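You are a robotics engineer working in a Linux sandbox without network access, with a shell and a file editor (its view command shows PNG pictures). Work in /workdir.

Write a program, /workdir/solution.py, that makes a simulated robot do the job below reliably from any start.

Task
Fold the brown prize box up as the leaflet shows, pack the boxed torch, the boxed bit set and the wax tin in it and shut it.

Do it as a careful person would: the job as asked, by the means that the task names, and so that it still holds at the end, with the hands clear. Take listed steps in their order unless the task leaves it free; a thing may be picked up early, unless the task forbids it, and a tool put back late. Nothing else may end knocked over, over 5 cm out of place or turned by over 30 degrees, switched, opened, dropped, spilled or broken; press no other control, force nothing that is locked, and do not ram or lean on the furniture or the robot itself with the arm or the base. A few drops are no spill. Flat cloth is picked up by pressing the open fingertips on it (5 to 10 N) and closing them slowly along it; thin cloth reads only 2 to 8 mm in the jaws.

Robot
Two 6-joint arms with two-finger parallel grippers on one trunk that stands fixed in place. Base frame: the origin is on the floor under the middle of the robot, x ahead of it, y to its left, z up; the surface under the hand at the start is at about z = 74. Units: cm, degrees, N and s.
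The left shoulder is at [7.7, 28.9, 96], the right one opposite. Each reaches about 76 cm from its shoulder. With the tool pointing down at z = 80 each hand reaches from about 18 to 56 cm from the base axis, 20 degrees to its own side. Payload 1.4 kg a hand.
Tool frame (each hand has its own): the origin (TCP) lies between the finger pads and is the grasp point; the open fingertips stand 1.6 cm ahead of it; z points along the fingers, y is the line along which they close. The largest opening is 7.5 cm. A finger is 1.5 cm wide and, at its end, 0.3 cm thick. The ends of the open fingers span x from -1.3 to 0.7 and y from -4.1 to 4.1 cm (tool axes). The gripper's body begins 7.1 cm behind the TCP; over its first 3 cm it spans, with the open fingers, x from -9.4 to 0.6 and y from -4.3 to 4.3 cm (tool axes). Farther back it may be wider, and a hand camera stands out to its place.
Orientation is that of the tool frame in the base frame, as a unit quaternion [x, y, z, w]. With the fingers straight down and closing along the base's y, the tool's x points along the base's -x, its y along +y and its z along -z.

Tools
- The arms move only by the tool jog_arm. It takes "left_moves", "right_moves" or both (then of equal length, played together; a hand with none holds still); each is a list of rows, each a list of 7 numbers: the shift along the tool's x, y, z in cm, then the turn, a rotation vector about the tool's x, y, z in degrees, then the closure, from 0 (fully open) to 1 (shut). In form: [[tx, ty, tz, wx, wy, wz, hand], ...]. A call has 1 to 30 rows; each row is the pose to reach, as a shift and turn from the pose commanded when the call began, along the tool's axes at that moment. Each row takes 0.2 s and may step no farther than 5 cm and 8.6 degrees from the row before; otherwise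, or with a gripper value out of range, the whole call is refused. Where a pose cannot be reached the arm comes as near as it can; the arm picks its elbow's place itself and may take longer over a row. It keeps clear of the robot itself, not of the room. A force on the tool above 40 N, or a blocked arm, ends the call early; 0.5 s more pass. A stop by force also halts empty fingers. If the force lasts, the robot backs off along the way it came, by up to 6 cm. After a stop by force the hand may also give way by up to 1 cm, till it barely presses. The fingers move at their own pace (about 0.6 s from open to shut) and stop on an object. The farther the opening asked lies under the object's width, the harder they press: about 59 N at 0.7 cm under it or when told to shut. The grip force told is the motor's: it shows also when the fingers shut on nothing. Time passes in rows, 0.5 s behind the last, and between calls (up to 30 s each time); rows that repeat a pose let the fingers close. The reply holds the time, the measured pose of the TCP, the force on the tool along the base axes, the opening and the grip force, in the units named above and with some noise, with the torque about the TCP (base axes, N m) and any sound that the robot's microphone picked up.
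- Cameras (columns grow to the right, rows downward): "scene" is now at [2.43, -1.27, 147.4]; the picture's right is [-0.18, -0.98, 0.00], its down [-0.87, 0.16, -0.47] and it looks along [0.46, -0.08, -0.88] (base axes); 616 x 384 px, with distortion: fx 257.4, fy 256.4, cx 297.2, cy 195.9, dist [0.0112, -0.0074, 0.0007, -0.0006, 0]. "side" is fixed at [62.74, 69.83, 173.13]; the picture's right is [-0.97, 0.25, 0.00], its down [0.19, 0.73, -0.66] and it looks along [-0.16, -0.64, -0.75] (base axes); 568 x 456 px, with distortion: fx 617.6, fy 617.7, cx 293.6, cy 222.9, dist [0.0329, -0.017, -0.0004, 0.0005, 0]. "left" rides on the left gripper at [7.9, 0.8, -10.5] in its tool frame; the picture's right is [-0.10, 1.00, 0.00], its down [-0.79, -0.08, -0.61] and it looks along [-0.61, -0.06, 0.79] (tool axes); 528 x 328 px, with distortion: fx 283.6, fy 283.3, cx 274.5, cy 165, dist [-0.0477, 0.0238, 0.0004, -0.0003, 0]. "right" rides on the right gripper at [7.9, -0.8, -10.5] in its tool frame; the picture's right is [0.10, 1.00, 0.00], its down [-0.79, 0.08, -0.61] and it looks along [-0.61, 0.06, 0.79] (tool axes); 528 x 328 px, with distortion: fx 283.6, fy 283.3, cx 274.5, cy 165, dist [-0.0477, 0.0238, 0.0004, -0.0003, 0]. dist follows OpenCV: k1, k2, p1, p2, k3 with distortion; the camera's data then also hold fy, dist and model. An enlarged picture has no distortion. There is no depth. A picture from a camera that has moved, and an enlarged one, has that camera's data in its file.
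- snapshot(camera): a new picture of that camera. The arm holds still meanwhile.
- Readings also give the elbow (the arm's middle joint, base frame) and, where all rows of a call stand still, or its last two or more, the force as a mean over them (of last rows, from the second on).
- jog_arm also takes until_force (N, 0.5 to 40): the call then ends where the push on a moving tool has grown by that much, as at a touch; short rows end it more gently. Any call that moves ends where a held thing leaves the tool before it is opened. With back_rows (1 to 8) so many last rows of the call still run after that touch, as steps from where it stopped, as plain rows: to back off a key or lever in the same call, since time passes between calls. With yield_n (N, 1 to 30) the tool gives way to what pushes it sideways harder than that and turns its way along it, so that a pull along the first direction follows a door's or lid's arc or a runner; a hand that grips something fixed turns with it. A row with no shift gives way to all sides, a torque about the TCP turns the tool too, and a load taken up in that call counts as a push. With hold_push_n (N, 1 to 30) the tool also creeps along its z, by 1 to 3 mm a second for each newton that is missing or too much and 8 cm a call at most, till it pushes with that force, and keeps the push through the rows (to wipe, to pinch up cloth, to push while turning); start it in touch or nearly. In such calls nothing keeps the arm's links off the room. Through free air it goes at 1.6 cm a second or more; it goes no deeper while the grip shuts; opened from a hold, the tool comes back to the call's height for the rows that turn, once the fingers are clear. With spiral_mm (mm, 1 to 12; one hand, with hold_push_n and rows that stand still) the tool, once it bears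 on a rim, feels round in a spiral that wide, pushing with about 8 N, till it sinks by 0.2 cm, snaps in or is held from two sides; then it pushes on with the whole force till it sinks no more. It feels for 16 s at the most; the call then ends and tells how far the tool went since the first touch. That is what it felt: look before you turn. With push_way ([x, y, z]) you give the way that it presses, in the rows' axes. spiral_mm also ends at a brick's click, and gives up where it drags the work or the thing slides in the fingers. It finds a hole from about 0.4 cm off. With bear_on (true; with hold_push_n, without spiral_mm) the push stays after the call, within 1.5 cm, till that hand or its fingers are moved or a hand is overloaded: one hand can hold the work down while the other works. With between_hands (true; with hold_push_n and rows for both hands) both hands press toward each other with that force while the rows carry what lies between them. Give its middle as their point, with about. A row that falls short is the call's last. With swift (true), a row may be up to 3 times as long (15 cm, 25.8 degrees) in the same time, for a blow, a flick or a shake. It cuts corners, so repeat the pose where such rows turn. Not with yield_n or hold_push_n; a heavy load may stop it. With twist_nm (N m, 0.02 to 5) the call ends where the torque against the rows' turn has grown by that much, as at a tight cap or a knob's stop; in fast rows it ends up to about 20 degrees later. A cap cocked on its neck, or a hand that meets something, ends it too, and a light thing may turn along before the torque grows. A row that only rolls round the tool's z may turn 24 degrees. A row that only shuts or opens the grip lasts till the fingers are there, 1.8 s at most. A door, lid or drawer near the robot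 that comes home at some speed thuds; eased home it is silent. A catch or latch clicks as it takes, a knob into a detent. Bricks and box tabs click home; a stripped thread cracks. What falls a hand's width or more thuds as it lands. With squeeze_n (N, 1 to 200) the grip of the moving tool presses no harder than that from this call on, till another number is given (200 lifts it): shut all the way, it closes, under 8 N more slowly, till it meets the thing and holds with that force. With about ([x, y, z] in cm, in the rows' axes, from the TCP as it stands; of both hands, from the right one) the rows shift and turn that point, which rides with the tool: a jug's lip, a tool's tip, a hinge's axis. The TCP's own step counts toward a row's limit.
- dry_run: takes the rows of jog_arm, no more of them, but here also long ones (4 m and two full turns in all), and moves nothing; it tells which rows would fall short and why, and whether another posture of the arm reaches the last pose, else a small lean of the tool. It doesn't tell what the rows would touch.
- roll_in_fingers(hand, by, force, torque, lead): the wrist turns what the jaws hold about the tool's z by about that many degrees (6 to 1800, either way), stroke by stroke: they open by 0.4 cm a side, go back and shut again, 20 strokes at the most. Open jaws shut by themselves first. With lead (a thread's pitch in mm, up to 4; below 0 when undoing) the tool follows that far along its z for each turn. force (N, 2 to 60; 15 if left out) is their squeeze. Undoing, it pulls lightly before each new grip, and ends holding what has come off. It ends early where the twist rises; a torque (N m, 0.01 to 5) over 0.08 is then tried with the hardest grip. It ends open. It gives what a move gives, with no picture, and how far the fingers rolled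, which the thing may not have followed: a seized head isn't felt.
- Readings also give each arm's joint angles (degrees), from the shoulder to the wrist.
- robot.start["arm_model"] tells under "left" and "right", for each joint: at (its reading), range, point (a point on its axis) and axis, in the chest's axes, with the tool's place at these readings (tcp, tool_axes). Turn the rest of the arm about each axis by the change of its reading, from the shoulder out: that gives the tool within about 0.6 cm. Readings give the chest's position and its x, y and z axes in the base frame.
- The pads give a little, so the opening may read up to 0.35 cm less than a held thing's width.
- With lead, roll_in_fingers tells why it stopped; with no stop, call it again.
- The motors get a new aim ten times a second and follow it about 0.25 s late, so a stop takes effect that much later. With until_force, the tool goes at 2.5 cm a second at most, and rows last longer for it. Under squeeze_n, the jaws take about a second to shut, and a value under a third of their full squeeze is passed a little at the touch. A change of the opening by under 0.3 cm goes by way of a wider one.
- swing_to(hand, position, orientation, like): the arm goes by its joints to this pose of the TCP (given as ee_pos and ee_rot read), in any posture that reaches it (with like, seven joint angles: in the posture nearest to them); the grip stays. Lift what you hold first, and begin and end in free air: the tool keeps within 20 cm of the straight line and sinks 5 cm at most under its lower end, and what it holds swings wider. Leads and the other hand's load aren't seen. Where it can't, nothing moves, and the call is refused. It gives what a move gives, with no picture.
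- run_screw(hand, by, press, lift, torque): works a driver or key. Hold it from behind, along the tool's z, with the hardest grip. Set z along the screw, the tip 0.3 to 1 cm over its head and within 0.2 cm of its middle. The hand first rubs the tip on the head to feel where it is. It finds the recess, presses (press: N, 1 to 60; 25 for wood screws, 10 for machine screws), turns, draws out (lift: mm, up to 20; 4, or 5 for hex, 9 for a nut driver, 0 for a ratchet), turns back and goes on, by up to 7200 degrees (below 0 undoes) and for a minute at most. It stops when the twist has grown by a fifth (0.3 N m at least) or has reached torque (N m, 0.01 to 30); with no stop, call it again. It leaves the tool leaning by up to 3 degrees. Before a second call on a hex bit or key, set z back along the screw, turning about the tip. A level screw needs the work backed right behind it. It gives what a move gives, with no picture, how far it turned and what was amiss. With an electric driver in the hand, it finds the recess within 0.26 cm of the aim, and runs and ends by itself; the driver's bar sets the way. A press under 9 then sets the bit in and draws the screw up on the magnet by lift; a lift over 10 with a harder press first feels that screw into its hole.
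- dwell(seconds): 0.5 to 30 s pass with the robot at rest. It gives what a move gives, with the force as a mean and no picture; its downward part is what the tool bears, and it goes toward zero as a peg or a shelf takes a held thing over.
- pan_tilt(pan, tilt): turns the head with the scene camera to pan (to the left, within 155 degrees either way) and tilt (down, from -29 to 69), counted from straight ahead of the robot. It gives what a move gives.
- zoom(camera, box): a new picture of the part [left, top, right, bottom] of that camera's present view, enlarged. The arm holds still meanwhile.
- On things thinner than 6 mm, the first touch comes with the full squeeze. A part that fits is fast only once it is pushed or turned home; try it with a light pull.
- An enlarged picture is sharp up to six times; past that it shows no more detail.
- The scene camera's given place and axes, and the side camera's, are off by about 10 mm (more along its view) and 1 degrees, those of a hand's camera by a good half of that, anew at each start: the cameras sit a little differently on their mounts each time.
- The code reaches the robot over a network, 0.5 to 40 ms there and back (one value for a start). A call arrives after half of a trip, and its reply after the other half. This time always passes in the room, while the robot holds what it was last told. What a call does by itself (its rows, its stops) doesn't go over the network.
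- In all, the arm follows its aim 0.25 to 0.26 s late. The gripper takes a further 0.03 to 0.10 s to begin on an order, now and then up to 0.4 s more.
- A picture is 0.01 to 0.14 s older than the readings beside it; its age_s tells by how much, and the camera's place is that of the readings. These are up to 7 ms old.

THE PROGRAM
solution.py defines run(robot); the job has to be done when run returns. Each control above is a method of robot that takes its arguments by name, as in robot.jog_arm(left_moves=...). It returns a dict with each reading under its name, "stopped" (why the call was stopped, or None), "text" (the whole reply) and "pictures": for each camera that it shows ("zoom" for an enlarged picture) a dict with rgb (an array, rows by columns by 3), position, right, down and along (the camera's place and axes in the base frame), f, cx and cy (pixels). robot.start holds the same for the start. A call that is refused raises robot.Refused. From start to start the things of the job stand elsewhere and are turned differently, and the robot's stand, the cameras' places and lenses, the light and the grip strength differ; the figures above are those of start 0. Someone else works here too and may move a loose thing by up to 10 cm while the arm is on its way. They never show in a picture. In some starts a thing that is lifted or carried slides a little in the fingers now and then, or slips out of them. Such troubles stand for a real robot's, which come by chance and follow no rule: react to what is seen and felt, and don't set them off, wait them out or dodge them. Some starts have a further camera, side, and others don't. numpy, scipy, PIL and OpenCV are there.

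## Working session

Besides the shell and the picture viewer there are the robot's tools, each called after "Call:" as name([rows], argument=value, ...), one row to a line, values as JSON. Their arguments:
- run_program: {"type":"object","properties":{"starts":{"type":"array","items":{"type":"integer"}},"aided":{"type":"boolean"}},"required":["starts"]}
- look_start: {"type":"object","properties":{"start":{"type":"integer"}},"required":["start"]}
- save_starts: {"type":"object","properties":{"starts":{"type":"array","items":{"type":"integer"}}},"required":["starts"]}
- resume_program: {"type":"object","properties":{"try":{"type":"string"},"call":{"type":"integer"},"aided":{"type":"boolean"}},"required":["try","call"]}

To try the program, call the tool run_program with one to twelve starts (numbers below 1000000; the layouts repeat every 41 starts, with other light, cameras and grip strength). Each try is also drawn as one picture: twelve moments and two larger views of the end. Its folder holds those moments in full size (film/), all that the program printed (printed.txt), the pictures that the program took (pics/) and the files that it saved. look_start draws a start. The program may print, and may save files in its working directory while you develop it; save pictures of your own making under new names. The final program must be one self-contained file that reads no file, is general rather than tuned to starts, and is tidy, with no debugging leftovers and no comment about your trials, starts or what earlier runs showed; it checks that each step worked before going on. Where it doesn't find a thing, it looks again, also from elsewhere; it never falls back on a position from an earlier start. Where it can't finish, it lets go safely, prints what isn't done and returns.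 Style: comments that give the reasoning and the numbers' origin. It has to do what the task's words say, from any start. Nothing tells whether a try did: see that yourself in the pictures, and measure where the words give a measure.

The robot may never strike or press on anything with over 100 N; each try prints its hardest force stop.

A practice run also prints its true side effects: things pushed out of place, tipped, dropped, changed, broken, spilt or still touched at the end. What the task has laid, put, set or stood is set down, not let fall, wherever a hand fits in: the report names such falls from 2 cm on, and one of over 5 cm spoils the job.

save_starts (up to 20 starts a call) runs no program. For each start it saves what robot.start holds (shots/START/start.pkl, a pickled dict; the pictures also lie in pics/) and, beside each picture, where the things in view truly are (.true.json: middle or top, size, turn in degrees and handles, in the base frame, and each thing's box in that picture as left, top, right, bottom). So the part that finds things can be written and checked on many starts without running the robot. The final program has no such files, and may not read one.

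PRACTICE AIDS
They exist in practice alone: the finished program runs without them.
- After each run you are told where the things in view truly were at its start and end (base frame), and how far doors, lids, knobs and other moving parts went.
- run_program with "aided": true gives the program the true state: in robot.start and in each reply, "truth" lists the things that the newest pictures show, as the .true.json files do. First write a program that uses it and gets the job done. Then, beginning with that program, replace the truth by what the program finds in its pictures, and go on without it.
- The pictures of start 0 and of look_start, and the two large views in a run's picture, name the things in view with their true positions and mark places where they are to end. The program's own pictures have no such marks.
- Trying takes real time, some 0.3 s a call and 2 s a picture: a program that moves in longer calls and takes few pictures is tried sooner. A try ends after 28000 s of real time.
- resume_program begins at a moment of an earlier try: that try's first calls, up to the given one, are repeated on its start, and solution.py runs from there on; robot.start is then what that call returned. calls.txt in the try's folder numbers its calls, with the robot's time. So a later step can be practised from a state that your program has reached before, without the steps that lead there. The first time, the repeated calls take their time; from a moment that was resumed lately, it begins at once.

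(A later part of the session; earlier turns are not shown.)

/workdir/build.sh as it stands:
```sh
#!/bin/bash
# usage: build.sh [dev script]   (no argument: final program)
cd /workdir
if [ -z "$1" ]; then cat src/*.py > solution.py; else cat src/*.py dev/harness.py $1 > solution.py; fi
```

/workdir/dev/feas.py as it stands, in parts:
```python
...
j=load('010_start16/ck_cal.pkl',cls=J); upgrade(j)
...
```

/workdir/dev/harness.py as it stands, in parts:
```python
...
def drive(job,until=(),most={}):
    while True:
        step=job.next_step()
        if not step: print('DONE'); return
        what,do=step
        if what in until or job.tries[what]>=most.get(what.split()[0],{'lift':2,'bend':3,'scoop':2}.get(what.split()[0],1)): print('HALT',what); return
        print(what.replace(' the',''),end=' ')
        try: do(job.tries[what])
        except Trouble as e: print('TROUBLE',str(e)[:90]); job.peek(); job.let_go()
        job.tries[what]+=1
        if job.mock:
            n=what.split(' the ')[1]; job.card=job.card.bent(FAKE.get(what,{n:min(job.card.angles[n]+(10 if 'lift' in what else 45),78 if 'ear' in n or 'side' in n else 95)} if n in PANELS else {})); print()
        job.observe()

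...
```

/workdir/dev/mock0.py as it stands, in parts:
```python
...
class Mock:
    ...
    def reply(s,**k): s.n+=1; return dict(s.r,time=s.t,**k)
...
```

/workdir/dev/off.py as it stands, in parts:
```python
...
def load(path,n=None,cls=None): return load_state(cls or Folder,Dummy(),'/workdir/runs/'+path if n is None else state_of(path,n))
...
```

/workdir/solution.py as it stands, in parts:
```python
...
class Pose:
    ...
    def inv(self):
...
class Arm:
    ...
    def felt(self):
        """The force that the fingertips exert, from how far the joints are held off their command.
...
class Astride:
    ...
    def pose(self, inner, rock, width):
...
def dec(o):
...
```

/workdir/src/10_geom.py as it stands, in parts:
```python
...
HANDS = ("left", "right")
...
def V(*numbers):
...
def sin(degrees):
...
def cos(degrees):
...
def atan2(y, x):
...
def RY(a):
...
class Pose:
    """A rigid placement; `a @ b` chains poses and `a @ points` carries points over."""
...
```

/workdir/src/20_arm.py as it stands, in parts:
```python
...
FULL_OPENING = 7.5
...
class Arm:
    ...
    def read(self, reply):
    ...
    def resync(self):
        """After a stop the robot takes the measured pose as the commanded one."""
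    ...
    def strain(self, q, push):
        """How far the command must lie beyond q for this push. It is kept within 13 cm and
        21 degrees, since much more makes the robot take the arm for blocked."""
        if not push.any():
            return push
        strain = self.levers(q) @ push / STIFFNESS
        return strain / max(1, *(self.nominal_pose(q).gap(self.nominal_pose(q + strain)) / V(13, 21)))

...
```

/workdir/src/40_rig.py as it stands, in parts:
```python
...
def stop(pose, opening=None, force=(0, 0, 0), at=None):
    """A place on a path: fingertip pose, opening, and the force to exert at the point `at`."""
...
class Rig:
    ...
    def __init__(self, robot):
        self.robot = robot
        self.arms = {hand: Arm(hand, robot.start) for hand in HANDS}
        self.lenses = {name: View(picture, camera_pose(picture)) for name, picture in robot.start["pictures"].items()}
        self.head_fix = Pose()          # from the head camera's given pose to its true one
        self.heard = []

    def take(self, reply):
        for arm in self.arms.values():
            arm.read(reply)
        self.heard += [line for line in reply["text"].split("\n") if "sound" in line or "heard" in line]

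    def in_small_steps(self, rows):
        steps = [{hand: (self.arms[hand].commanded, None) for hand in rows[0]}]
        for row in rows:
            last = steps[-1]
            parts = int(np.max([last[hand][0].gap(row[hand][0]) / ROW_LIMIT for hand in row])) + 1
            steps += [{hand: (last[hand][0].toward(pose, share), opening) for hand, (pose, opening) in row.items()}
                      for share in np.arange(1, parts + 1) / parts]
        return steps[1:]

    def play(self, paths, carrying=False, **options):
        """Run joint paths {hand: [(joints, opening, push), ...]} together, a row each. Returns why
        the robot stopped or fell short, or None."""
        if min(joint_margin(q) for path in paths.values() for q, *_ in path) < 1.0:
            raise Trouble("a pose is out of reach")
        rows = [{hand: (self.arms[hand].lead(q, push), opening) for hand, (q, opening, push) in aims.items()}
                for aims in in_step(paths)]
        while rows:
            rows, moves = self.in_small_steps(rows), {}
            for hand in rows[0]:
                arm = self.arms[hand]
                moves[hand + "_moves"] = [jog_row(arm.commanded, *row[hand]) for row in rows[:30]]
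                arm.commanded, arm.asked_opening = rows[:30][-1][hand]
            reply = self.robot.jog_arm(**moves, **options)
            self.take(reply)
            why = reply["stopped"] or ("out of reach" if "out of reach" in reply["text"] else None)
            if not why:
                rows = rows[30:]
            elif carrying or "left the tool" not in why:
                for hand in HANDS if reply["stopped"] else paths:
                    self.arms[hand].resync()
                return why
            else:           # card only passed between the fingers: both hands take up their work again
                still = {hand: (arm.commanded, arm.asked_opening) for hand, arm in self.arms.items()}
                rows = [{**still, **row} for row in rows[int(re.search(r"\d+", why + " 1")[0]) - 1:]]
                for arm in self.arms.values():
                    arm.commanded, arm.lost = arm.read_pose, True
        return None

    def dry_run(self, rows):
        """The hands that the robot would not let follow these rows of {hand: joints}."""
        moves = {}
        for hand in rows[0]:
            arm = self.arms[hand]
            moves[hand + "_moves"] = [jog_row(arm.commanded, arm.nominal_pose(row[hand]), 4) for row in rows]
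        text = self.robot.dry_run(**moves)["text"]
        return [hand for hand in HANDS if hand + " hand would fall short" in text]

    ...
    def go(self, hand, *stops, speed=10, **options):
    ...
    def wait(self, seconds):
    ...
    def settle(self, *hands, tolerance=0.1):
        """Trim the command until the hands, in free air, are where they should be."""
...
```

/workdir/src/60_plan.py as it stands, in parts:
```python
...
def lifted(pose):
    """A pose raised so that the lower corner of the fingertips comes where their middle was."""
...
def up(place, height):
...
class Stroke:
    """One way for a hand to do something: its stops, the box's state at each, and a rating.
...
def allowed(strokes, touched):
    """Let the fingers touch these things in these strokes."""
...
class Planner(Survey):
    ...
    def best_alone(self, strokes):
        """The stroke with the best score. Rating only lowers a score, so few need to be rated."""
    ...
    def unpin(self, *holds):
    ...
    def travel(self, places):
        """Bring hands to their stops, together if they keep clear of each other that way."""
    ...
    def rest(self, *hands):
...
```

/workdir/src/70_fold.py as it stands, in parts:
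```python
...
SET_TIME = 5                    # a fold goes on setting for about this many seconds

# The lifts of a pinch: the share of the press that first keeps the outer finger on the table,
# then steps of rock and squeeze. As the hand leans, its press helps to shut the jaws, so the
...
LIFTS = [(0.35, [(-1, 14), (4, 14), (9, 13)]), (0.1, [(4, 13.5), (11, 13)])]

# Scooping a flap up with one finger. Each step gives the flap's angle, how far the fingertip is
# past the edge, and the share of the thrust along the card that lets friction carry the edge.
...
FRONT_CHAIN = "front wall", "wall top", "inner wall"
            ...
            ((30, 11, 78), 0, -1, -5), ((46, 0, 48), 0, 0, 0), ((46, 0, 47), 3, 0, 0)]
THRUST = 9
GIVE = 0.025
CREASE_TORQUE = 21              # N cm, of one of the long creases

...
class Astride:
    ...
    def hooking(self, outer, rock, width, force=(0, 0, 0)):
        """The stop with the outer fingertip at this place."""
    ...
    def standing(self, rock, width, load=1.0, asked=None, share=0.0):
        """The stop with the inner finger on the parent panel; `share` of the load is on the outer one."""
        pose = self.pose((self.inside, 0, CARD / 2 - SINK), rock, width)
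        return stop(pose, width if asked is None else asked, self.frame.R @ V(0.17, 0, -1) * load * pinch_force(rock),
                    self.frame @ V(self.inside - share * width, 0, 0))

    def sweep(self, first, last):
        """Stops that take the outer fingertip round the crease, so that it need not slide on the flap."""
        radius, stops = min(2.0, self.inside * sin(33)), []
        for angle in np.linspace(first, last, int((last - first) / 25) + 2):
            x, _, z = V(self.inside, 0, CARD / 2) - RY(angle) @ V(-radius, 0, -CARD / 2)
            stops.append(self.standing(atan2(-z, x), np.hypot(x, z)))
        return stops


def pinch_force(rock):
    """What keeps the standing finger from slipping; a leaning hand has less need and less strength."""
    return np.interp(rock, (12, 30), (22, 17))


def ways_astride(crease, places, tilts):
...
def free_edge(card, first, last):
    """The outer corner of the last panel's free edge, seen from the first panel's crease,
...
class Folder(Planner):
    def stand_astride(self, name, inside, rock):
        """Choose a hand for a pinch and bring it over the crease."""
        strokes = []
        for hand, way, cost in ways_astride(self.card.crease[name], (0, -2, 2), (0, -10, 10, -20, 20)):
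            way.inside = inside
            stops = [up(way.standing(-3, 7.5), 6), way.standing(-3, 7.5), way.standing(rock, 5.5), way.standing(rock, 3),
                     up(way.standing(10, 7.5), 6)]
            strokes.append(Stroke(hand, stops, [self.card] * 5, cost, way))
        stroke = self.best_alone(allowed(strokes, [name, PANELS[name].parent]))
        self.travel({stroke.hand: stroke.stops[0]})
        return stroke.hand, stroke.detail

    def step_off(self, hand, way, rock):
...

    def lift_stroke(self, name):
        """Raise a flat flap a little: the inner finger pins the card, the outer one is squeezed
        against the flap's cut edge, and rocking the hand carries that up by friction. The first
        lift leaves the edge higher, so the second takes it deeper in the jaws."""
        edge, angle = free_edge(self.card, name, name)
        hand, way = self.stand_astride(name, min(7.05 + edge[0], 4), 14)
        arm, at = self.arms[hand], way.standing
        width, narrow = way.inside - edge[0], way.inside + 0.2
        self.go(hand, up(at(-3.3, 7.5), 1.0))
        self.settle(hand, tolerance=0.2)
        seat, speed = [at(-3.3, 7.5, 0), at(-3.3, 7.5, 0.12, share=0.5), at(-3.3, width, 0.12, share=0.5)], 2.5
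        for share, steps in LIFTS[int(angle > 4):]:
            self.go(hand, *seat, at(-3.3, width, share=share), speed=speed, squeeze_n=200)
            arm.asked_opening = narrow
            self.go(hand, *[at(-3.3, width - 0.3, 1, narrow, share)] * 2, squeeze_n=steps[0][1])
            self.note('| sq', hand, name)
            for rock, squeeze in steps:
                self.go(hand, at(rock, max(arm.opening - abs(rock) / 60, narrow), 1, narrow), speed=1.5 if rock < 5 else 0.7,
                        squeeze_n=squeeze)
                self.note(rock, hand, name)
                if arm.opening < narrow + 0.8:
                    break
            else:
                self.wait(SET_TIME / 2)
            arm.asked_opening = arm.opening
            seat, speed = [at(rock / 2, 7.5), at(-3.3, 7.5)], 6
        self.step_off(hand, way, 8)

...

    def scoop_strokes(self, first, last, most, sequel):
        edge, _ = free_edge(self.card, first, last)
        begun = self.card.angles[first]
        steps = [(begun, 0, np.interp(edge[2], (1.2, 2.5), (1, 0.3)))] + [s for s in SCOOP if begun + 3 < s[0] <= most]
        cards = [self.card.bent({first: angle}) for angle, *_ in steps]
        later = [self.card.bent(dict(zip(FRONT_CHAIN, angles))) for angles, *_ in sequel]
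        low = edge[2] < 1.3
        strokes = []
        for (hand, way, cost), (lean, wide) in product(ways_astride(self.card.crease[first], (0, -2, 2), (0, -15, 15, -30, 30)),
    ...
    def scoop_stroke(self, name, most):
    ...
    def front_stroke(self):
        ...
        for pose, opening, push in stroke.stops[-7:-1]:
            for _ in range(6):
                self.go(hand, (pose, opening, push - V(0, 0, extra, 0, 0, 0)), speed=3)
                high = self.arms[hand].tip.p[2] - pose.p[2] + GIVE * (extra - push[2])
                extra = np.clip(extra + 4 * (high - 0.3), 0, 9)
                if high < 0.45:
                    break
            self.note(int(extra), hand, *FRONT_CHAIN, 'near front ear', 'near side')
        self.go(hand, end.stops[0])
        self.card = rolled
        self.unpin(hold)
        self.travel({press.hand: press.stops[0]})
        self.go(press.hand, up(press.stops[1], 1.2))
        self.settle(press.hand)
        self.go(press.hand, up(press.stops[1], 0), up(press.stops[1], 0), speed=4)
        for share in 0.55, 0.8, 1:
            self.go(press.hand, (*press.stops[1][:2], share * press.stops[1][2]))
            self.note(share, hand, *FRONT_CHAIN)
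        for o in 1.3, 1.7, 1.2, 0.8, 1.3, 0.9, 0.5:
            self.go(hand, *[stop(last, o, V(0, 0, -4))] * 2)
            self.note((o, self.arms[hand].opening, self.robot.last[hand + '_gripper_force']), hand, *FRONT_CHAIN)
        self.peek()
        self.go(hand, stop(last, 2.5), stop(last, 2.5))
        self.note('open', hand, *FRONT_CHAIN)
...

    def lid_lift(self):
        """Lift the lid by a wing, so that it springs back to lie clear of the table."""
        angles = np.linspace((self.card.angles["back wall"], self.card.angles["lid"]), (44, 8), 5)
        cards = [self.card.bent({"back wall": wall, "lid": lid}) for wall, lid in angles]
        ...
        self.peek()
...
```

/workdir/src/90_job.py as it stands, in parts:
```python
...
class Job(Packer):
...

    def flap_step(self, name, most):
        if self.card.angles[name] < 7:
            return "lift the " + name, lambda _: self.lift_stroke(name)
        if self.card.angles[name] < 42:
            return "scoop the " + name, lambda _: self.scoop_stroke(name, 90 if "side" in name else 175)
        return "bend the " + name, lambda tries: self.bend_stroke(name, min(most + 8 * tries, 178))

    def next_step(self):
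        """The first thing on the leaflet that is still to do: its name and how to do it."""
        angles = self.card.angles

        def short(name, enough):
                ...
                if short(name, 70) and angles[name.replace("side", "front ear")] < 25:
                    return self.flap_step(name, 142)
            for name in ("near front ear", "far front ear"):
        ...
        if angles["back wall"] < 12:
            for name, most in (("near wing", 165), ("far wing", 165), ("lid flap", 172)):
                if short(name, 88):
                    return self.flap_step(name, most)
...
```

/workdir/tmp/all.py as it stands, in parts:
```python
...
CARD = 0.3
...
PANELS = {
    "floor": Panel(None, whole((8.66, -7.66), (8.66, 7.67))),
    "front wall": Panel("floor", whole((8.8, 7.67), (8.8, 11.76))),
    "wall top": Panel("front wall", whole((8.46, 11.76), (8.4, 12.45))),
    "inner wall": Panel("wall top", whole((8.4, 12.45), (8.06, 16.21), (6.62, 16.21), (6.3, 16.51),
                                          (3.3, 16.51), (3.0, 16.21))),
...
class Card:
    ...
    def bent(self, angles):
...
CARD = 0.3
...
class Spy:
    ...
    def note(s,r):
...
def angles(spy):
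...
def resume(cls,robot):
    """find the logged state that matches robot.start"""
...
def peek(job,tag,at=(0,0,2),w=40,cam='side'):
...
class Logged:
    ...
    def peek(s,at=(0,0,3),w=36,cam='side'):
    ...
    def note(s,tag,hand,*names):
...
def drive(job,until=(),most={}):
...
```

```bash
cd /workdir; python - <<'E'
p='src/40_rig.py'; s=open(p).read()
s=s.replace('''        while rows:
            rows, moves = self.in_small_steps(rows), {}''','''        # Card that only passes between the fingers, or the jolt with which a meant push begins,
        # is no reason to give a stroke up.
        harmless = [] if carrying else ["left the tool"] * 4
        harmless += ["passed its limit"] * any(push.any() for path in paths.values() for *_, push in path)
        while rows:
            rows, moves = self.in_small_steps(rows), {}''')
a=s.index('            elif carrying or'); b=s.index('    def dry_run')
s=s[:a]+'''            elif excuse := next((words for words in harmless if words in why), None):
                harmless.remove(excuse)
                still = {hand: (arm.commanded, arm.asked_opening) for hand, arm in self.arms.items()}
                rows = [{**still, **row} for row in rows[int(re.search(r"\\d+", why + " 1")[0]) - 1:] or rows[-1:]]
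                for arm in self.arms.values():          # a stop ends the push of both hands
                    arm.commanded, arm.lost = arm.read_pose, True
            else:
                for hand in HANDS if reply["stopped"] else paths:
                    self.arms[hand].resync()
                return why
        return None

'''+s[b:]
s=s.replace('''        self.heard += [line for line in reply["text"].split("\\n") if "sound" in line or "heard" in line]''','''        self.heard += re.findall(r"\\w+", " ".join(re.findall(r"heard: (.*)", reply["text"])))''')
open(p,'w').write(s)
p='src/20_arm.py'; s=open(p).read()
s=s.replace('within 13 cm and\n        21 degrees','within 12 cm and\n        19 degrees').replace('V(13, 21)','V(12, 19)')
open(p,'w').write(s)
p='src/70_fold.py'; s=open(p).read()
a=s.index('    def sweep('); b=s.index('def pinch_force')
s=s[:a]+'''    def carry(self, length, first):
        """Stops that take a flap's edge up on the outer pad, without sliding, till it is steep enough to slide."""
        stops = []
        for slant in np.linspace(first + 3, 55, 4):
            rock = np.degrees(np.arcsin(length * (sin(slant) - sin(first + 3)) / self.inside - sin(3)))
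            stops.append(self.standing(rock, length * cos(slant) + self.inside * cos(rock) - 0.15))
        return stops

    def sweep(self, first, last):
        """Stops that take the outer fingertip round the crease, so that it need not slide on the flap."""
        radius, stops = min(2.0, self.inside * sin(33)), []
        for angle in np.linspace(first, last, int((last - first) / 25) + 2):
            x, _, z = V(self.inside, 0, CARD / 2) - RY(angle) @ V(-radius, 0, -CARD / 2)
            stops.append(self.standing(atan2(-z, x), np.hypot(x, z)))
        return stops


'''+s[b:]
a=s.index('    def lift_stroke('); b=s.index('    def scoop_strokes')
s=s[:a]+'''    def lift_stroke(self, name, most=None):
        """Raise a flat flap a little: the inner finger pins the card, the outer one is squeezed
        against the flap's cut edge, and rocking the hand carries that up by friction. Each lift
        leaves the edge higher, so the next takes it deeper in the jaws. A short flap then lies
        deep enough to be folded on to `most`."""
        edge, angle = free_edge(self.card, name, name)
        hand, way = self.stand_astride(name, min(7.05 + edge[0], 4), 29 if most else 14)
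        arm, at, length = self.arms[hand], way.standing, PANELS[name].length
        width, narrow = way.inside - edge[0], way.inside + 0.2
        self.go(hand, up(at(-3.3, 7.5), 1.0))
        self.settle(hand, tolerance=0.2)
        seat, speed = [at(-3.3, 7.5, 0), at(-3.3, 7.5, 0.12, share=0.5), at(-3.3, width, 0.12, share=0.5)], 2.5
        for share, steps in LIFTS[np.digitize(angle, (4, 15) if most else [4]):] + [(0.1, [])] * bool(most):
            self.go(hand, *seat, at(-3.3, width, share=share), speed=speed, squeeze_n=200)
            arm.asked_opening = narrow
            self.go(hand, *[at(-3.3, width - 0.3, 1, narrow, share)] * 2, squeeze_n=14)
            self.note('| sq', hand, name)
            for rock, squeeze in steps:
                self.go(hand, at(rock, max(arm.opening - abs(rock) / 60, narrow), 1, narrow), speed=1.5 if rock < 5 else 0.7,
                        squeeze_n=squeeze)
                self.note(rock, hand, name)
                if arm.opening < narrow + 0.8:
                    break
            if steps and arm.opening > narrow + 0.8:
                self.wait(SET_TIME / 2)
            arm.asked_opening = arm.opening
            seat, speed = [at(5, 7.5), at(-3.3, 7.5)], 6
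        if most:
            angle, arm.asked_opening = np.clip(angle, 17, 40), arm.opening - 0.15
            if arm.opening > narrow + 1.5:
                way.inside = arm.opening - length * cos(angle + 3)
                self.go(hand, *way.carry(length, angle), speed=1, squeeze_n=14)
                self.note('carried', hand, name)
            self.go(hand, *way.sweep(70, most), speed=2.5, squeeze_n=200)
            self.wait(SET_TIME - 1)
            self.note('held', hand, name)
        self.step_off(hand, way, 12 if most else 8)

    def bend_stroke(self, name, most):
        """Fold a flap that already stands half way up on to `most`."""
        edge, angle = free_edge(self.card, name, name)
        hand, way = self.stand_astride(name, min(6.8 + edge[0], 4.2), 29)
        rock = 3 if angle > 50 else -2
        self.go(hand, up(way.standing(rock, 7.5), 1.0), way.standing(rock, 7.5, 0), way.standing(rock, 7.5, 0),
                way.standing(1.5 * rock, 7.5), speed=8)
        self.go(hand, *way.carry(PANELS[name].length, angle) * (angle <= 50), *way.sweep(60, most), speed=2.5)
        self.wait(SET_TIME)
        self.note('held', hand, name)
        self.step_off(hand, way, 12)

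'''.replace("* (angle <= 50)","* int(angle <= 50)")+s[b:]
a=s.index('        for share in 0.55, 0.8, 1:'); b=s.index('    def lid_lift')
s=s[:a]+'''        self.heard = []
        for narrowest in 0.8, 0.7, 0.6:
            self.go(hand, stop(last, 1.4))
            self.go(press.hand, press.stops[1])
            self.note('pressed', hand, *FRONT_CHAIN)
            self.go(hand, stop(last, 1.1), stop(last, narrowest), stop(last, narrowest), speed=0.2, squeeze_n=12)
            self.note(narrowest, hand, *FRONT_CHAIN)
            self.go(hand, stop(last, 1.3), stop(last, 1.3), squeeze_n=200)
            self.go(press.hand, up(press.stops[1], 0))
            if "click" in self.heard:
                break
        self.go(hand, *[stop(last, 2.5)] * 2)
        self.unpin(press)
        self.rest(press.hand)
        wide = 2.5 if "click" in self.heard else FULL_OPENING         # a wall that springs back must not wedge in the jaws
        self.go(hand, stop(last, wide), stop(last, wide), up(stop(last, wide), 8))

'''+s[b:]
s=s.replace("        self.go(hand, end.stops[0])\n        self.card = rolled","        self.go(hand, stop(last, 1.4))\n        self.card = rolled")
open(p,'w').write(s)
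p='src/90_job.py'; s=open(p).read()
a=s.index('    def flap_step'); b=s.index('    def next_step')
s=s[:a]+'''    def flap_step(self, name, most):
        angle = self.card.angles[name]
        if "side" not in name and angle < 26:
            return "lift the " + name, lambda _: self.lift_stroke(name, most)
        if angle < 7:
            return "lift the " + name, lambda _: self.lift_stroke(name)
        if "side" in name and angle < 36:
            return "scoop the " + name, lambda _: self.scoop_stroke(name, 90)
        return "bend the " + name, lambda tries: self.bend_stroke(name, min(most + 8 * tries, 178))

'''+s[b:]
s=s.replace('''            for name, most in (("near wing", 165), ("far wing", 165), ("lid flap", 172)):
                if short(name, 88):''','''            for name, most, enough in (("near wing", 135, 62), ("far wing", 135, 62), ("lid flap", 170, 70)):
                if short(name, enough):''')
open(p,'w').write(s)
E
cat > dev/x.py <<'E'
class Dev(Aided,Job): pass
def script(robot):
    job=resume(Dev,robot); job.tries=Counter(); job.hand_pics=0
    drive(job,most={'bend':2})
E
./build.sh dev/x.py; python dev/mock0.py 16 59 338 2>&1 | tail -16 | cut -c1-200
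```

```text
lift near wing <1.00 r[ -8 -19]z[-1  0]> | sq:0/4.0 -1:0/4.0 | sq:0/4.0 4:0/4.0 | sq:0/4.0 held:0/2.9 
lift near wing <1.00 r[ -8 -19]z[-1  0]> | sq:0/4.1 4:0/4.1 | sq:0/4.1 held:0/2.9 
HALT lift the near wing
end call 371 t 51.70000000000001 cpu 1
mock ok 51.70000000000001 33
```

```bash
cd /workdir; sed -i 's/speed=0.2, squeeze_n=12/speed=0.2, squeeze_n=25/' src/70_fold.py; sed -i "s/(10 if 'lift' in what else 45)/(10 if 'lift' in what and 'side' in what else 45)/" dev/harness.py; ./build.sh dev/x.py; python dev/mock0.py 16 59 261 2>&1 | tail -22 | cut -c1-130
```

```text
bend near back ear <0.75 r[-10 -11]z[-3 -1] l[0 3]z[0 3]> held:0e0.2,-0.7 
bend near back ear <0.75 r[ -7 -11]z[-2 -3] l[-4  3]z[2 2]> held:0e0.2,-0.7 
bend far back ear <0.72 r[ 10 -10]z[ 0 -3] l[-4  3]z[-2  3]> held:-1e0.6,-0.4 
bend far back ear <0.73 r[  8 -11]z[ 0 -3] l[-4  3]z[-2  3]> held:-1e0.6,-0.5 
lift near wing <1.00 r[ -8 -19]z[-1  0]> | sq:0/4.0 -1:0/4.0 | sq:0/4.0 4:0/4.0 | sq:0/4.0 held:0/2.9 
bend near wing <1.00 r[ -8 -19]z[-1  0]> held:0/3.2 
lift far wing <1.00 r[  8 -19]z[1 0]> | sq:0/4.0 -1:0/4.0 | sq:0/4.0 4:0/4.0 | sq:0/4.0 held:0/2.9 
bend far wing <1.00 r[  8 -19]z[1 0]> held:0/3.2 
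lift lid flap <1.00 r[  0 -26]z[ 0 -1]> | sq:0/4.1 -1:0/4.1 | sq:0/4.1 4:0/4.1 | sq:0/4.1 held:0/2.0 
bend lid flap <1.00 r[  0 -26]z[ 0 -1]> held:0/2.3 
lift lid <0.92 r[  8 -19]z[ 0 -2] l[-4  3]z[0 3]> 
raise back wall <0.15 r[  0 -26]z[ 0 -6] l[-4  3]z[-3  5]> 
pack boxed torch <0.85 l[14 31]z[-3  0]> grip 0.0

pack boxed bit set <0.85 l[-10  27]z[-2 -1]> grip 0.0

pack wax tin <0.75 l[ 0 33]z[0 0]> grip 0.0

shut lid <0.88 r[  0 -19]z[ 0 -6] l[4 2]z[0 6]> 
DONE
end call 467 t 393.09999999999985 cpu 18
mock ok 393.09999999999985 206
```

Call:
resume_program(try="runs/045_start16", call=240, aided=true)

```text
start 16: the program ran to its end; ended at 783 s after 167 calls; force stops 2, the hardest at 40 N; side effects: none; picture: runs/060_start16/film.png
truly, at the start (base frame, cm): brown prize box middle [40.1, -11.9, 74.1], turned -177.0 degrees; boxed torch middle [54.6, 19.0, 75.3], turned -179.0 degrees; brown prize box inside top [40.1, -12.1, 74.3], turned -177.0 degrees; boxed bit set middle [30.2, 15.0, 75.0], turned -155.0 degrees; wax tin middle [40.4, 21.6, 75.0], turned 174.0 degrees; brown prize box right side middle [29.4, -12.4, 74.1], turned to 0.0 degrees (shut 90.0, open 0.0); brown prize box right front ear middle [29.0, -2.5, 74.1], turned to -0.0 degrees (shut 90.0, open 0.0); brown prize box right back ear middle [29.8, -22.0, 74.1], turned to 0.0 degrees (shut 90.0, open 0.0); brown prize box front wall middle [39.7, -2.2, 74.1], turned to -0.0 degrees (shut 90.0, open 0.0); steel ball middle [37.3, 32.0, 75.9], turned -90.0 degrees; brown prize box wall top middle [39.5, 0.2, 74.1], turned to 0.0 degrees (shut 90.0, open 0.0); brown prize box inner wall middle [39.4, 2.5, 74.1], turned to 0.0 degrees (shut 90.0, open 0.0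); steel ball middle [37.3, 36.0, 75.9], turned -90.0 degrees; brown prize box back wall middle [40.5, -21.6, 74.1], turned to -0.0 degrees (shut 90.0, open 0.0); teal cell middle [41.5, 33.8, 75.7], turned -90.0 degrees; thumb nut middle [30.2, 39.5, 74.6], turned -90.0 degrees
truly, at the end (base frame, cm): brown prize box middle [37.2, -9.9, 74.2], turned 170.0 degrees; boxed torch middle [54.6, 19.0, 75.3], turned -179.0 degrees; brown prize box inside top [37.2, -10.0, 74.3], turned 170.0 degrees; boxed bit set middle [30.2, 15.0, 75.0], turned -155.0 degrees; wax tin middle [40.4, 21.6, 75.0], turned 174.0 degrees; thumb nut middle [30.2, 39.5, 74.6], turned -90.0 degrees; thumb nut middle [30.2, 45.5, 74.6], turned -90.0 degrees; steel ball middle [37.3, 36.0, 75.9], turned -90.0 degrees; steel ball middle [37.3, 40.0, 75.9], turned -90.0 degrees; steel ball middle [37.3, 32.0, 75.9], turned -90.0 degrees; steel ball middle [37.3, 44.0, 75.9], turned -90.0 degrees; brown prize box right lid wing middle [25.3, -27.3, 75.6], turned to 69.4 degrees (shut 90.0, open 0.0); brown prize box lid flap middle [32.4, -37.1, 74.2], turned to 1.1 degrees (shut 90.0, open 0.0); teal cell middle [41.5, 33.8, 75.7], turned -90.0 degrees; teal cell middle [41.5, 42.2, 75.7], turned -90.0 degrees; brown prize box lid middle [33.9, -28.5, 74.1], turned to 0.0 degrees (shut 90.0, open 0.0)
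truly, parts that move: brown prize box right side turns from 90 (shut) to 0 (open) degrees: 0 at the start, 0 to 88.9 on the way, 88.7 at the end; brown prize box right front ear turns from 90 (shut) to 0 (open) degrees: -0 at the start, -0 to 95.1 on the way, 89.5 at the end; brown prize box right back ear turns from 90 (shut) to 0 (open) degrees: 0 at the start, -0.1 to 145.1 on the way, 82.8 at the end; brown prize box front wall turns from 90 (shut) to 0 (open) degrees: -0 at the start, -0 to 91.8 on the way, 89.3 at the end; brown prize box wall top turns from 90 (shut) to 0 (open) degrees: 0 at the start, 0 to 86 on the way, 86 at the end; brown prize box inner wall turns from 90 (shut) to 0 (open) degrees: 0 at the start, 0 to 122.4 on the way, 93.1 at the end; brown prize box back wall turns from 90 (shut) to 0 (open) degrees: -0 at the start, -0.5 to 0.2 on the way, -0.1 at the end; brown prize box right lid wing turns from 90 (shut) to 0 (open) degrees: 0.2 at the start, 0.2 to 120.8 on the way, 69.4 at the end
l <0.79 l[ 0 15]z[-3  4] r[ -3 -14]z[-3  0]> |:21,0e0.2,-0.1 :31,4,3e0.2,-0.3 :42,7,6e0.1,-0.4 :60,8,6e-0.2,-0.5 :70,8,7e0.1,-0.1 :74,6,5e0.4,0.1 :91,6,5e0.5,-0.1 :57,15,40e-0.1,-0.3 :28,12,78e0.3,-0.3 [257]  l[ 0.2 10.7  4.1]e[ 0.2 -0.3 -0.3]o0.2F[ 0  1 -3] (39.1,-11.9,-2.1) fw=28 wt=10 iw=80 ns=73
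[261 512s] (38.1,-12.1,-0.5) fw=44 iw=45 ns=73
roll front wall <0.67 l[-6  7]z[-3  0] r[7 7]z[ 1 -3]> <0.83 l[-6 13]z[0 6] r[-4 -4]z[-2 -5]> :91,3,60,92e0.1,-0.1 0:91,4,71,92,73e-0.1,0.1 3:92,8,85,95,76/3.6 7:91,14,106,91,80/3.4 8:89,20,111,89,82/2.8 9:89,24,114,89,83/2.4 9:90,34,118,90,85/1.8   >>[285] stopped in row 5 (left hand): the held thing left the tool; the commanded pose is now the measured one
pressed:90,42,122e0.2,0.2 0.8:90,69,111e0.0,0.2   >>[297] heard: click, click
[306 574s] (38.2,-12.1,-0.2) wt=86 iw=93
bend near back ear <0.75 r[-10 -11]z[-3 -1] l[0 3]z[0 3]> held:145e-0.4,-0.7 [312]  r[-6.2 -6.3  1.6]e[-0.7 -0.4 -0.4]o0.0F[ 1  2 -4] (39.2,-11.9,-1.7) nbe=145
[316 598s] (38.2,-12.1,-0.3) nbe=83
bend far back ear <0.72 r[ 10 -10]z[ 0 -3] l[-4  3]z[-2  3]> held:139e0.2,-0.1 [322]  r[ 6.1 -5.3  2.2]e[0.1 0.2 0.1]o0.0F[0 1 0] (39.2,-11.9,-1.9) fbe=139
[326 623s] (38.2,-12.1,-0.3) fbe=80
lift near wing <1.00 r[ -8 -19]z[-1  0]> | sq:0/6.8 -1:6/6.8 4:15/6.8 9:26/6.6   >>[339] stopped in row 2 (right hand): the force on the tool passed its limit at 40 N (the readings are from after the stop); the commanded pose is now the me
| sq:9/6.5 4:23/6.4 11:40/6.2 | sq:18/6.4 carried:70/4.9 held:62/2.7 [353 672s] (39.3,-11.6,2.8) nW=35
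bend near wing <1.00 r[ -8 -19]z[-1  0]> held:121/3.1 [361 695s] (39.1,-11.6,2.8) nW=70
lift far wing <1.00 r[  8 -19]z[1 0]>   >>[368] stopped in row 2 (right hand): the force on the tool passed its limit at 40 N (the readings are from after the stop); the commanded pose is now the me
| sq:0/6.0 -1:5/6.0 4:15/6.0 9:24/5.9 | sq:10/6.0 4:24/5.9 11:37/5.7 | sq:17/5.7 carried:57/4.0 held:27/1.9 [388 744s] (38.9,-11.5,1.6) fW=27
bend far wing <1.00 r[  8 -19]z[1 0]>   >>[392] stopped in row 16 (right hand): the arm was blocked (hand on something outside); the commanded pose is now the measured one
TROUBLE a move was stopped (stopped in row 16 (right hand): the arm was blocked (hand on something
[393]  r[  7.1 -19.    1.6]e[ 0.   0.1 -0. ]o2.9F[0 0 0] (38.7,-10.9,-4.6) 
[399 762s] (37.5,-11.0,-3.1) 
bend far wing <1.00 r[  8 -19]z[1 0]> held:39/2.9 [407 783s] (36.1,-10.2,-8.4) fW=26
HALT bend the far wing
end call 407 t 783.3 cpu 7
```

```bash
cd /workdir; python - <<'E'
import sys; sys.path.insert(0,'/workdir')
from solution import *
S=pickle.load(open('/workdir/runs/060_start16/states.pkl','rb'))
for k in [*range(331,349),*range(365,370)]:
    if k not in S: continue
    d=dec(S[k]['state']); a=d['arms']['right']; B=d['card'].pose.inv()
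    print(k,S[k]['t'],re.sub(' +',' ',f"F{a.force.round()} felt{a.felt.round()} p{(B@a.tip).p.round(2)} ask{a.asked_opening:.1f} o{a.opening}"), a.q.round() if k in(331,365) else '')
E
```

```text
331 629.4 F[-2. 2. -2.] felt[-0. -1. -1.] p[ -8.02 -18.78 0.76] ask7.5 o7.49 [  8.  15. 145.  15.   2. -78.]
332 632.1 F[-5. 2. 27.] felt[ 4. -2. -29.] p[ -8.09 -18.68 -0.08] ask7.0 o7.06 
333 633.1 F[-8. 2. 26.] felt[ 4. -2. -28.] p[ -8.05 -18.69 -0.08] ask4.0 o6.82 
334 634.0 F[-8. 2. 26.] felt[ 1. -2. -29.] p[ -8.07 -18.69 0.06] ask4.0 o6.8 
335 635.1 F[-9. 3. 25.] felt[ 1. -1. -28.] p[ -7.94 -18.68 0.34] ask4.0 o6.75 
336 636.7 F[-9. 3. 24.] felt[ 1. -1. -26.] p[ -7.75 -18.67 0.59] ask4.0 o6.62 
337 639.7 F[-8. 1. 25.] felt[ 1. -1. -26.] p[ -7.74 -18.67 0.59] ask4.0 o6.61 
338 641.0 F[-9. -0. 28.] felt[ 2. -1. -23.] p[ -8.3 -18.75 -0.18] ask7.0 o7.02 
339 641.8 F[-1. -0. 1.] felt[ 3. -2. -30.] p[ -8.16 -18.86 0.17] ask4.0 o6.74 
340 643.0 F[-7. -1. 29.] felt[ 2. -1. -24.] p[ -8.36 -18.82 -0.27] ask4.0 o6.54 
341 644.4 F[-10. 2. 26.] felt[ 1. -1. -26.] p[ -8.01 -18.79 0.3 ] ask4.0 o6.43 
342 646.8 F[-7. 2. 25.] felt[ 1. -1. -25.] p[ -7.69 -18.78 0.68] ask4.0 o6.16 
343 649.8 F[-5. 0. 26.] felt[ 1. -1. -25.] p[ -7.69 -18.78 0.68] ask4.0 o6.14 
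344 651.1 F[-8. -1. 29.] felt[ 2. -1. -24.] p[ -8.53 -18.77 -0.21] ask7.0 o6.94 
345 652.1 F[-9. 1. 26.] felt[ 2. -1. -25.] p[ -8.26 -18.84 -0.2 ] ask4.0 o6.42 
346 657.3 F[-5. 0. 21.] felt[ 1. -1. -21.] p[ -7.17 -18.76 1.05] ask4.8 o4.91 
347 659.2 F[-11. 1. 20.] felt[ 2. -1. -18.] p[ -6.94 -18.57 0.82] ask2.5 o2.7 
348 663.7 F[-8. 1. 21.] felt[ 2. -1. -18.] p[ -6.92 -18.55 0.82] ask2.5 o2.7 
365 699.4 F[-2. -0. 1.] felt[-0. 0. -0.] p[ 8.01 -18.82 0.5 ] ask7.5 o7.5 [-7. 50. 85. 47.  2. 84.]
366 700.1 F[-5. 0. 2.] felt[-0. 1. -1.] p[ 8.16 -18.87 0.66] ask7.5 o7.5 
367 702.9 F[ 5. -1. 20.] felt[ -3. 0. -21.] p[ 8.01 -19.07 -0.43] ask7.0 o7.07 
368 704.3 F[0. 1. 1.] felt[ -2. 0. -24.] p[ 8.28 -18.73 0.2 ] ask4.0 o6.3 
369 705.2 F[ 3. 0. 21.] felt[ -3. 0. -21.] p[ 7.74 -18.99 -0.44] ask4.0 o6.03 
```

```bash
cd /workdir; cp src/70_fold.py tmp/70_fold_old.py; python - <<'E'
p='src/70_fold.py'; s=open(p).read()
a=s.index('    def carry('); b=s.index('def pinch_force')
s=s[:a].rstrip()+'''

    def clamping(self, rock, radius, opening=0.0, press=0.0):
        """The stop with the jaws round a flap that leans by `rock`, their tips this far from the crease."""
        return stop(lifted(self.frame @ Pose(R=RY(rock)) @ Pose((0, 0, radius), self.axes)), opening, V(0, 0, -press))


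'''+s[b:]
a=s.index('    def stand_astride('); b=s.index('    def scoop_strokes')
s=s[:a]+'''    def lift_stroke(self, name, rocks):
        """Raise a flat flap: the inner finger pins the card, the outer one is squeezed against the
        flap's cut edge, and rocking the hand carries that up by friction. Each lift leaves the
        edge higher, so the next takes it deeper in the jaws and gets farther."""
        edge, angle = free_edge(self.card, name, name)
        length, inside, strokes = PANELS[name].length, min(7.05 + edge[0], 4.2), []
        for hand, way, cost in ways_astride(self.card.crease[name], (0, -2, 2), (0, -10, 10, -20, 20)):
            way.inside = inside
            stops = [up(way.standing(-3, 7.5), 6), way.standing(-3, 7.5), way.standing(14, 5.5), up(way.standing(8, 7.5), 6)]
            strokes.append(Stroke(hand, stops, [self.card] * 4, cost, way))
        stroke = self.best_alone(allowed(strokes, [name, PANELS[name].parent]))
        hand, arm, at = stroke.hand, self.arms[stroke.hand], stroke.detail.standing
        width, narrow = inside - edge[0], inside + 0.2
        self.travel({hand: stroke.stops[0]})
        self.go(hand, up(at(SEATED, 7.5), 1.0))
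        self.settle(hand, tolerance=0.2)
        self.go(hand, at(SEATED, 7.5, 0), at(SEATED, 7.5, 0.12, share=0.5), at(SEATED, width, 0.12, share=0.5), speed=2.5)
        for top in rocks:
            share = 0.35 if angle < 4 else 0.1          # of the press, to keep the outer finger on the table
            self.go(hand, at(SEATED, arm.asked_opening, 0.6, share=share), speed=6)
            arm.asked_opening = narrow
            self.go(hand, *[at(SEATED, inside + length * cos(angle) - 0.3, load, narrow, share) for load in (0.6, 0.6, 0.6, 1)],
                    squeeze_n=5)
            self.note('| sq', hand, name)
            seated = arm.opening - length * cos(angle - SEATED)
            for rock in SEATED, 3, top:
                slant = np.degrees(np.arcsin(min(sin(angle - SEATED) + inside / length * (sin(rock) - sin(SEATED)), 1)))
                self.go(hand, at(rock, max(seated * cos(rock) + length * cos(slant), narrow), 1, narrow, share * (rock < 0)),
                        speed=1.5 if rock < 5 else 0.9, squeeze_n=14 if rock < 5 else 12.5)
            self.note(rock, hand, name)
            self.wait(SET_TIME / 2)
            angle, arm.asked_opening = sprung_back(rock + slant), arm.opening
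            self.go(hand, at(rock / 2, 7.5, 0.6), speed=6, squeeze_n=200)
        self.go(hand, at(8, 7.5, 0), stroke.stops[-1])

    def clamp_stroke(self, name, most):
        """Take a flap that stands half way up between the jaws and lean it over, toward `most`."""
        edge, angle = free_edge(self.card, name, name)
        strokes = []
        for (hand, way, cost), first, last in product(ways_astride(self.card.crease[name], (0, -2, 2), range(-30, 31, 15)),
                                                      (-16, -8, 0), range(most - 90, 15, -8)):
            radius = np.interp(last, (35, 60), (0.7, 1.3))          # the inner finger needs room in the fold
            over = way.hooking(V(edge[0] - 1.0 + (radius - edge[2]) * sin(first), 0, 0.3), first, 2.2 - edge[0])
            rocks = np.linspace(first, last, 5)
            stops = [up(over, 5), over, *[way.clamping(rock, radius, 0, 4) for rock in rocks], way.clamping(0, radius, 0, 2),
                     way.clamping(0, radius, 4), way.clamping(0, 6, 4)]
            strokes.append(Stroke(hand, stops, [self.card] * len(stops),
                                  cost / 2 + (most - 90 - last) / 40 + max(70 - angle + first, 0) / 60))
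        stroke = self.best_alone(allowed(strokes, [name, PANELS[name].parent]))
        hand = stroke.hand
        self.travel({hand: stroke.stops[0]})
        self.go(hand, stroke.stops[1], stroke.stops[1])
        self.go(hand, stroke.stops[2], stroke.stops[2], speed=2)
        self.note(self.arms[hand].opening, hand, name)
        self.go(hand, *stroke.stops[3:-3], speed=3)
        self.wait(SET_TIME - 1)
        self.note(self.arms[hand].opening, hand, name)
        self.peek(at=(0, -19, 3))
        self.go(hand, *stroke.stops[-3:], speed=6)

'''+s[b:]
a=s.index('# The lifts of a pinch'); b=s.index('# Scooping a flap up')
s=s[:a]+'''SEATED = -3.3                   # at this rock one finger stands on the card and the other on the table

'''+s[b:]
s=s.replace('''def pinch_force(rock):
    """What keeps the standing finger from slipping; a leaning hand has less need and less strength."""
    return np.interp(rock, (12, 30), (22, 17))
''','''def sprung_back(held):
    return 0.63 * max(held - 11.5, 0)
''').replace('load * pinch_force(rock)','load * PINCH_PRESS').replace('THRUST = 9\n','THRUST = 9\nPINCH_PRESS = 22\n')
open(p,'w').write(s)
p='src/90_job.py'; s=open(p).read()
a=s.index('    def flap_step'); b=s.index('    def next_step')
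s=s[:a]+'''    def side_step(self, name):
        if self.card.angles[name] < 7:
            return "lift the " + name, lambda _: self.lift_stroke(name, (9, 11))
        return "bend the " + name, lambda _: self.scoop_stroke(name, 135)

    def flap_step(self, name, most):
        lifts = sum(self.card.angles[name] < angle for angle in (7, 20, 33, 47))
        if lifts:
            return "lift the " + name, lambda _: self.lift_stroke(name, (12, 14, 14, 14)[-lifts:])
        return "bend the " + name, lambda _: self.clamp_stroke(name, most)

'''+s[b:]
s=s.replace('self.flap_step(name, 142)','self.side_step(name)').replace('("lid flap", 170, 70)','("lid flap", 150, 70)')
open(p,'w').write(s)
p='src/70_fold.py'; s=open(p).read()
a=s.index('        for narrowest in'); b=s.index('        self.go(hand, *[stop(last, 2.5)] * 2)')
s=s[:a]+'''        for narrowest in 0.8, 0.8, 0.7, 0.8, 0.6:
            self.go(press.hand, press.stops[1])
            self.go(hand, stop(last, narrowest), stop(last, narrowest), speed=0.3)
            self.note(narrowest, hand, *FRONT_CHAIN)
            self.go(hand, stop(last, 1.3), stop(last, 1.3))
            if "click" in self.heard:
                break
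            if narrowest == 0.7:            # the tabs may have gone past their slots
                self.go(press.hand, up(press.stops[1], 0))
'''+s[b:]
s=s.replace("        self.go(hand, stop(last, 1.4))\n        self.card = rolled","        self.go(hand, end.stops[0])\n        self.card = rolled")
open(p,'w').write(s)
E
./build.sh dev/x.py; cat dev/feas.py dev/off.py
```

```text
import sys;sys.path.insert(0,'/workdir/dev')
from off import *
import time
class Stop(Exception): pass
class J(Packer):
    def noted(s,b): s.best=b; raise Stop
    def dry_run(s,rows): return []
j=load('010_start16/ck_cal.pkl',cls=J); upgrade(j)
for a in j.arms.values(): a.errors*=0
def score(f):
    try: f()
    except Stop: return '%s%3d'%(j.best[1].hand[0],round(j.best[0]*10))
    except Trouble as e: return '  --' if 'no hand' in str(e) else '  xx'
def steps(x,y,yaw,far=4):
    j.card=Card(on_table(x,y,yaw)); j.backdrop=j.card.pose@Pose((12.7+far,0,0)); out=[]
    for it,p in zip(j.items,((52,24,-20),(42,24,50),(33,24,0))): it.pose=Pose((p[0],p[1],74+it.size[2]/2),RZ(p[2]))
    def do(f,**ang):
        t=time.time(); out.append(score(f)); T.append(time.time()-t); j.card=j.card.bent({k.replace('_',' '):v for k,v in ang.items()})
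    for s in SIDES: do(lambda:(setattr(j,'card',j.card.bent({s+' side':10})),j.scoop_stroke(s+' side',90)),**{s+' side':77})
    for s in SIDES: do(lambda:j.ear_stroke(s+' front ear',135),**{s+' front ear':78})
    do(j.crease_stroke,front_wall=46,inner_wall=45)
    do(j.front_stroke,front_wall=90,wall_top=90,inner_wall=90,near_side=90,far_side=90,near_front_ear=90,far_front_ear=90)
    for s in SIDES: do(lambda:j.ear_stroke(s+' back ear',135),**{s+' back ear':78})
    for n in('near wing','far wing','lid flap'): do(lambda:(setattr(j,'card',j.card.bent({n:10})),j.scoop_stroke(n,175)),**{n:98})
    do(j.lid_lift,back_wall=22,lid=1); do(j.back_stroke,back_wall=52,lid=8)
    for it in j.items:
        do(lambda:j.pack_stroke(it))
        if out[-1][0]!=' ': it.pose=j.best[1].detail[0]
    spots=np.array([j.card.pose.inv()@(it.pose@V(0,0,it.size[2]/2)) for it in j.items if j.is_packed(it)] or [V(0,3,0.3)])
    do(lambda:j.shut_stroke(spots))
    print('%3d %3d %3d '%(x,y,yaw),' '.join(out),flush=True)
if __name__=='__main__':
    print('               ns   fs  nfe  ffe  pre roll  nbe  fbe   nW   fW flap lift back  tor  bit  tin shut')
    for a in sys.argv[1:]:
        T=[]; steps(*map(float,a.split(',')))
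    print(np.round(T,1))
import sys,runpy,pickle,glob,json
src=''.join(open(f).read() for f in sorted(glob.glob('/workdir/src/*.py')))+open('/workdir/dev/harness.py').read()
exec(compile(src,'/workdir/tmp/all.py','exec')); open('/workdir/tmp/all.py','w').write(src)
class Dummy:
    def __init__(s): s._r=s; s.truth={}
def load(path,n=None,cls=None): return load_state(cls or Folder,Dummy(),'/workdir/runs/'+path if n is None else state_of(path,n))
def trace(run,calls,hand):
    S=pickle.load(open(glob.glob(f'/workdir/runs/{run:03d}_*/states.pkl')[0],'rb'))
    for n in calls:
        if n not in S: continue
        j=load_state(Folder,Dummy(),S[n]); a=j.arms[hand]; B=j.card.pose.inv(); t=B@a.tip; g=B@a.target
        c=true_card(S[n]['truth'].values()); d=B@j.fix@c.pose
        print(n,'f-',t@V(0,-a.opening/2,0),'f+',t@V(0,a.opening/2,0),'err',t.p-g.p,to_rotvec(t.R@g.R.T).round(1),'o %.2f/%.2f'%(a.opening,a.asked_opening),'F',(B.R@a.felt).round(0),'box',d.p[:2])
from PIL import Image
def pic(f):
    d=json.load(open(f[:-4]+'.json')); d['rgb']=np.array(Image.open(f).convert('RGB')); return d
def save(ims,cols=2,scale=1,out='/workdir/tmp/m.png'):
    ims=[cv2.resize(i,None,fx=scale,fy=scale,interpolation=cv2.INTER_AREA) for i in ims]; h=max(i.shape[0] for i in ims); w=max(i.shape[1] for i in ims)
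    M=np.zeros((h*((len(ims)-1)//cols+1),w*cols,3),np.uint8)
    for k,i in enumerate(ims): M[k//cols*h:k//cols*h+i.shape[0],k%cols*w:k%cols*w+i.shape[1]]=i if i.ndim==3 else i[...,None]
    cv2.imwrite(out,M[...,::-1])
def dots(im,uv,c):
    for u in uv:
        if abs(u).max()<3000: cv2.circle(im,(int(u[0]*8),int(u[1]*8)),8,c,-1,cv2.LINE_AA,3)
```

```bash
cd /workdir; python - <<'E'
p='dev/feas.py'; s=open(p).read()
s=s.replace("j.scoop_stroke(s+' side',90)","j.scoop_stroke(s+' side',135)")
s=s.replace("j.card.bent({n:10})),j.scoop_stroke(n,175)),**{n:98})","j.card.bent({n:55})),j.clamp_stroke(n,150 if 'flap' in n else 135)),**{n:78})")
open(p,'w').write(s)
E
python dev/feas.py 38,-12,0 39,-6,0 35,-8,0 42,-10,0; python dev/mock0.py 16 60 326 2>&1 | head -9 | cut -c1-130
```

```text
               ns   fs  nfe  ffe  pre roll  nbe  fbe   nW   fW flap lift back  tor  bit  tin shut
 38 -12   0  r  9 r  5 l  7 l  6 l  7 l  8 r  7 r  7 r 10 r  8 r  6 r  9 r  1 l 10 l  7 l  6 r  8
 39  -6   0  r  9 l  4 l  7 l  6 l  8 l  8 r  7 r  6 r 10 r  8 r  6 r  9 r  1 l  8 l 10 l  9 r  9
 35  -8   0  r  6 r  4 l  7 l  6 l  8 r  8 r  7 r  7 r 10 r  8 r  6 r  9 r  0 l  8 l 10 l  6 r  1
 42 -10   0  r  9 r  5 l  7 l  6 l  7 l  7 r  7 r  7 r  8 r  8 r  6 r  9 r  2 l  8 l  7 l  7 r  9
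[1.2 1.4 1.9 1.9 1.2 0.6 1.3 1.5 0.4 0.4 0.9 1.3 2.5 0.9 1.6 2.9 0.6]
lift near wing <1.00 r[ -8 -19]z[-1  0]> | sq:0/4.0 12:0/4.0 | sq:0/4.0 14:0/4.0 | sq:0/4.0 14:0/4.0 | sq:0/4.0 14:0/4.0 
lift near wing <1.00 r[ -8 -19]z[-1  0]> | sq:0/4.4 14:0/4.4 
lift far wing <1.00 r[  8 -19]z[1 0]> | sq:0/4.0 12:0/4.0 | sq:0/4.0 14:0/4.0 | sq:0/4.0 14:0/4.0 | sq:0/4.0 14:0/4.0 
lift far wing <1.00 r[  8 -19]z[1 0]> | sq:0/4.4 14:0/4.4 
lift lid flap <1.00 r[  0 -26]z[ 0 -1]> | sq:0/4.1 12:0/4.1 | sq:0/4.1 14:0/4.1 | sq:0/4.1 14:0/4.1 | sq:0/4.1 14:0/4.1 
lift lid flap <1.00 r[  0 -26]z[ 0 -1]> | sq:0/4.4 14:0/4.4 
lift lid <0.94 r[  8 -19]z[ 0 -2] l[-4  3]z[0 3]> 
raise back wall <0.21 r[  0 -26]z[ 0 -6] l[-4  3]z[-3  5]> 
pack boxed torch <0.85 l[14 31]z[-3  0]> grip 0.0
```

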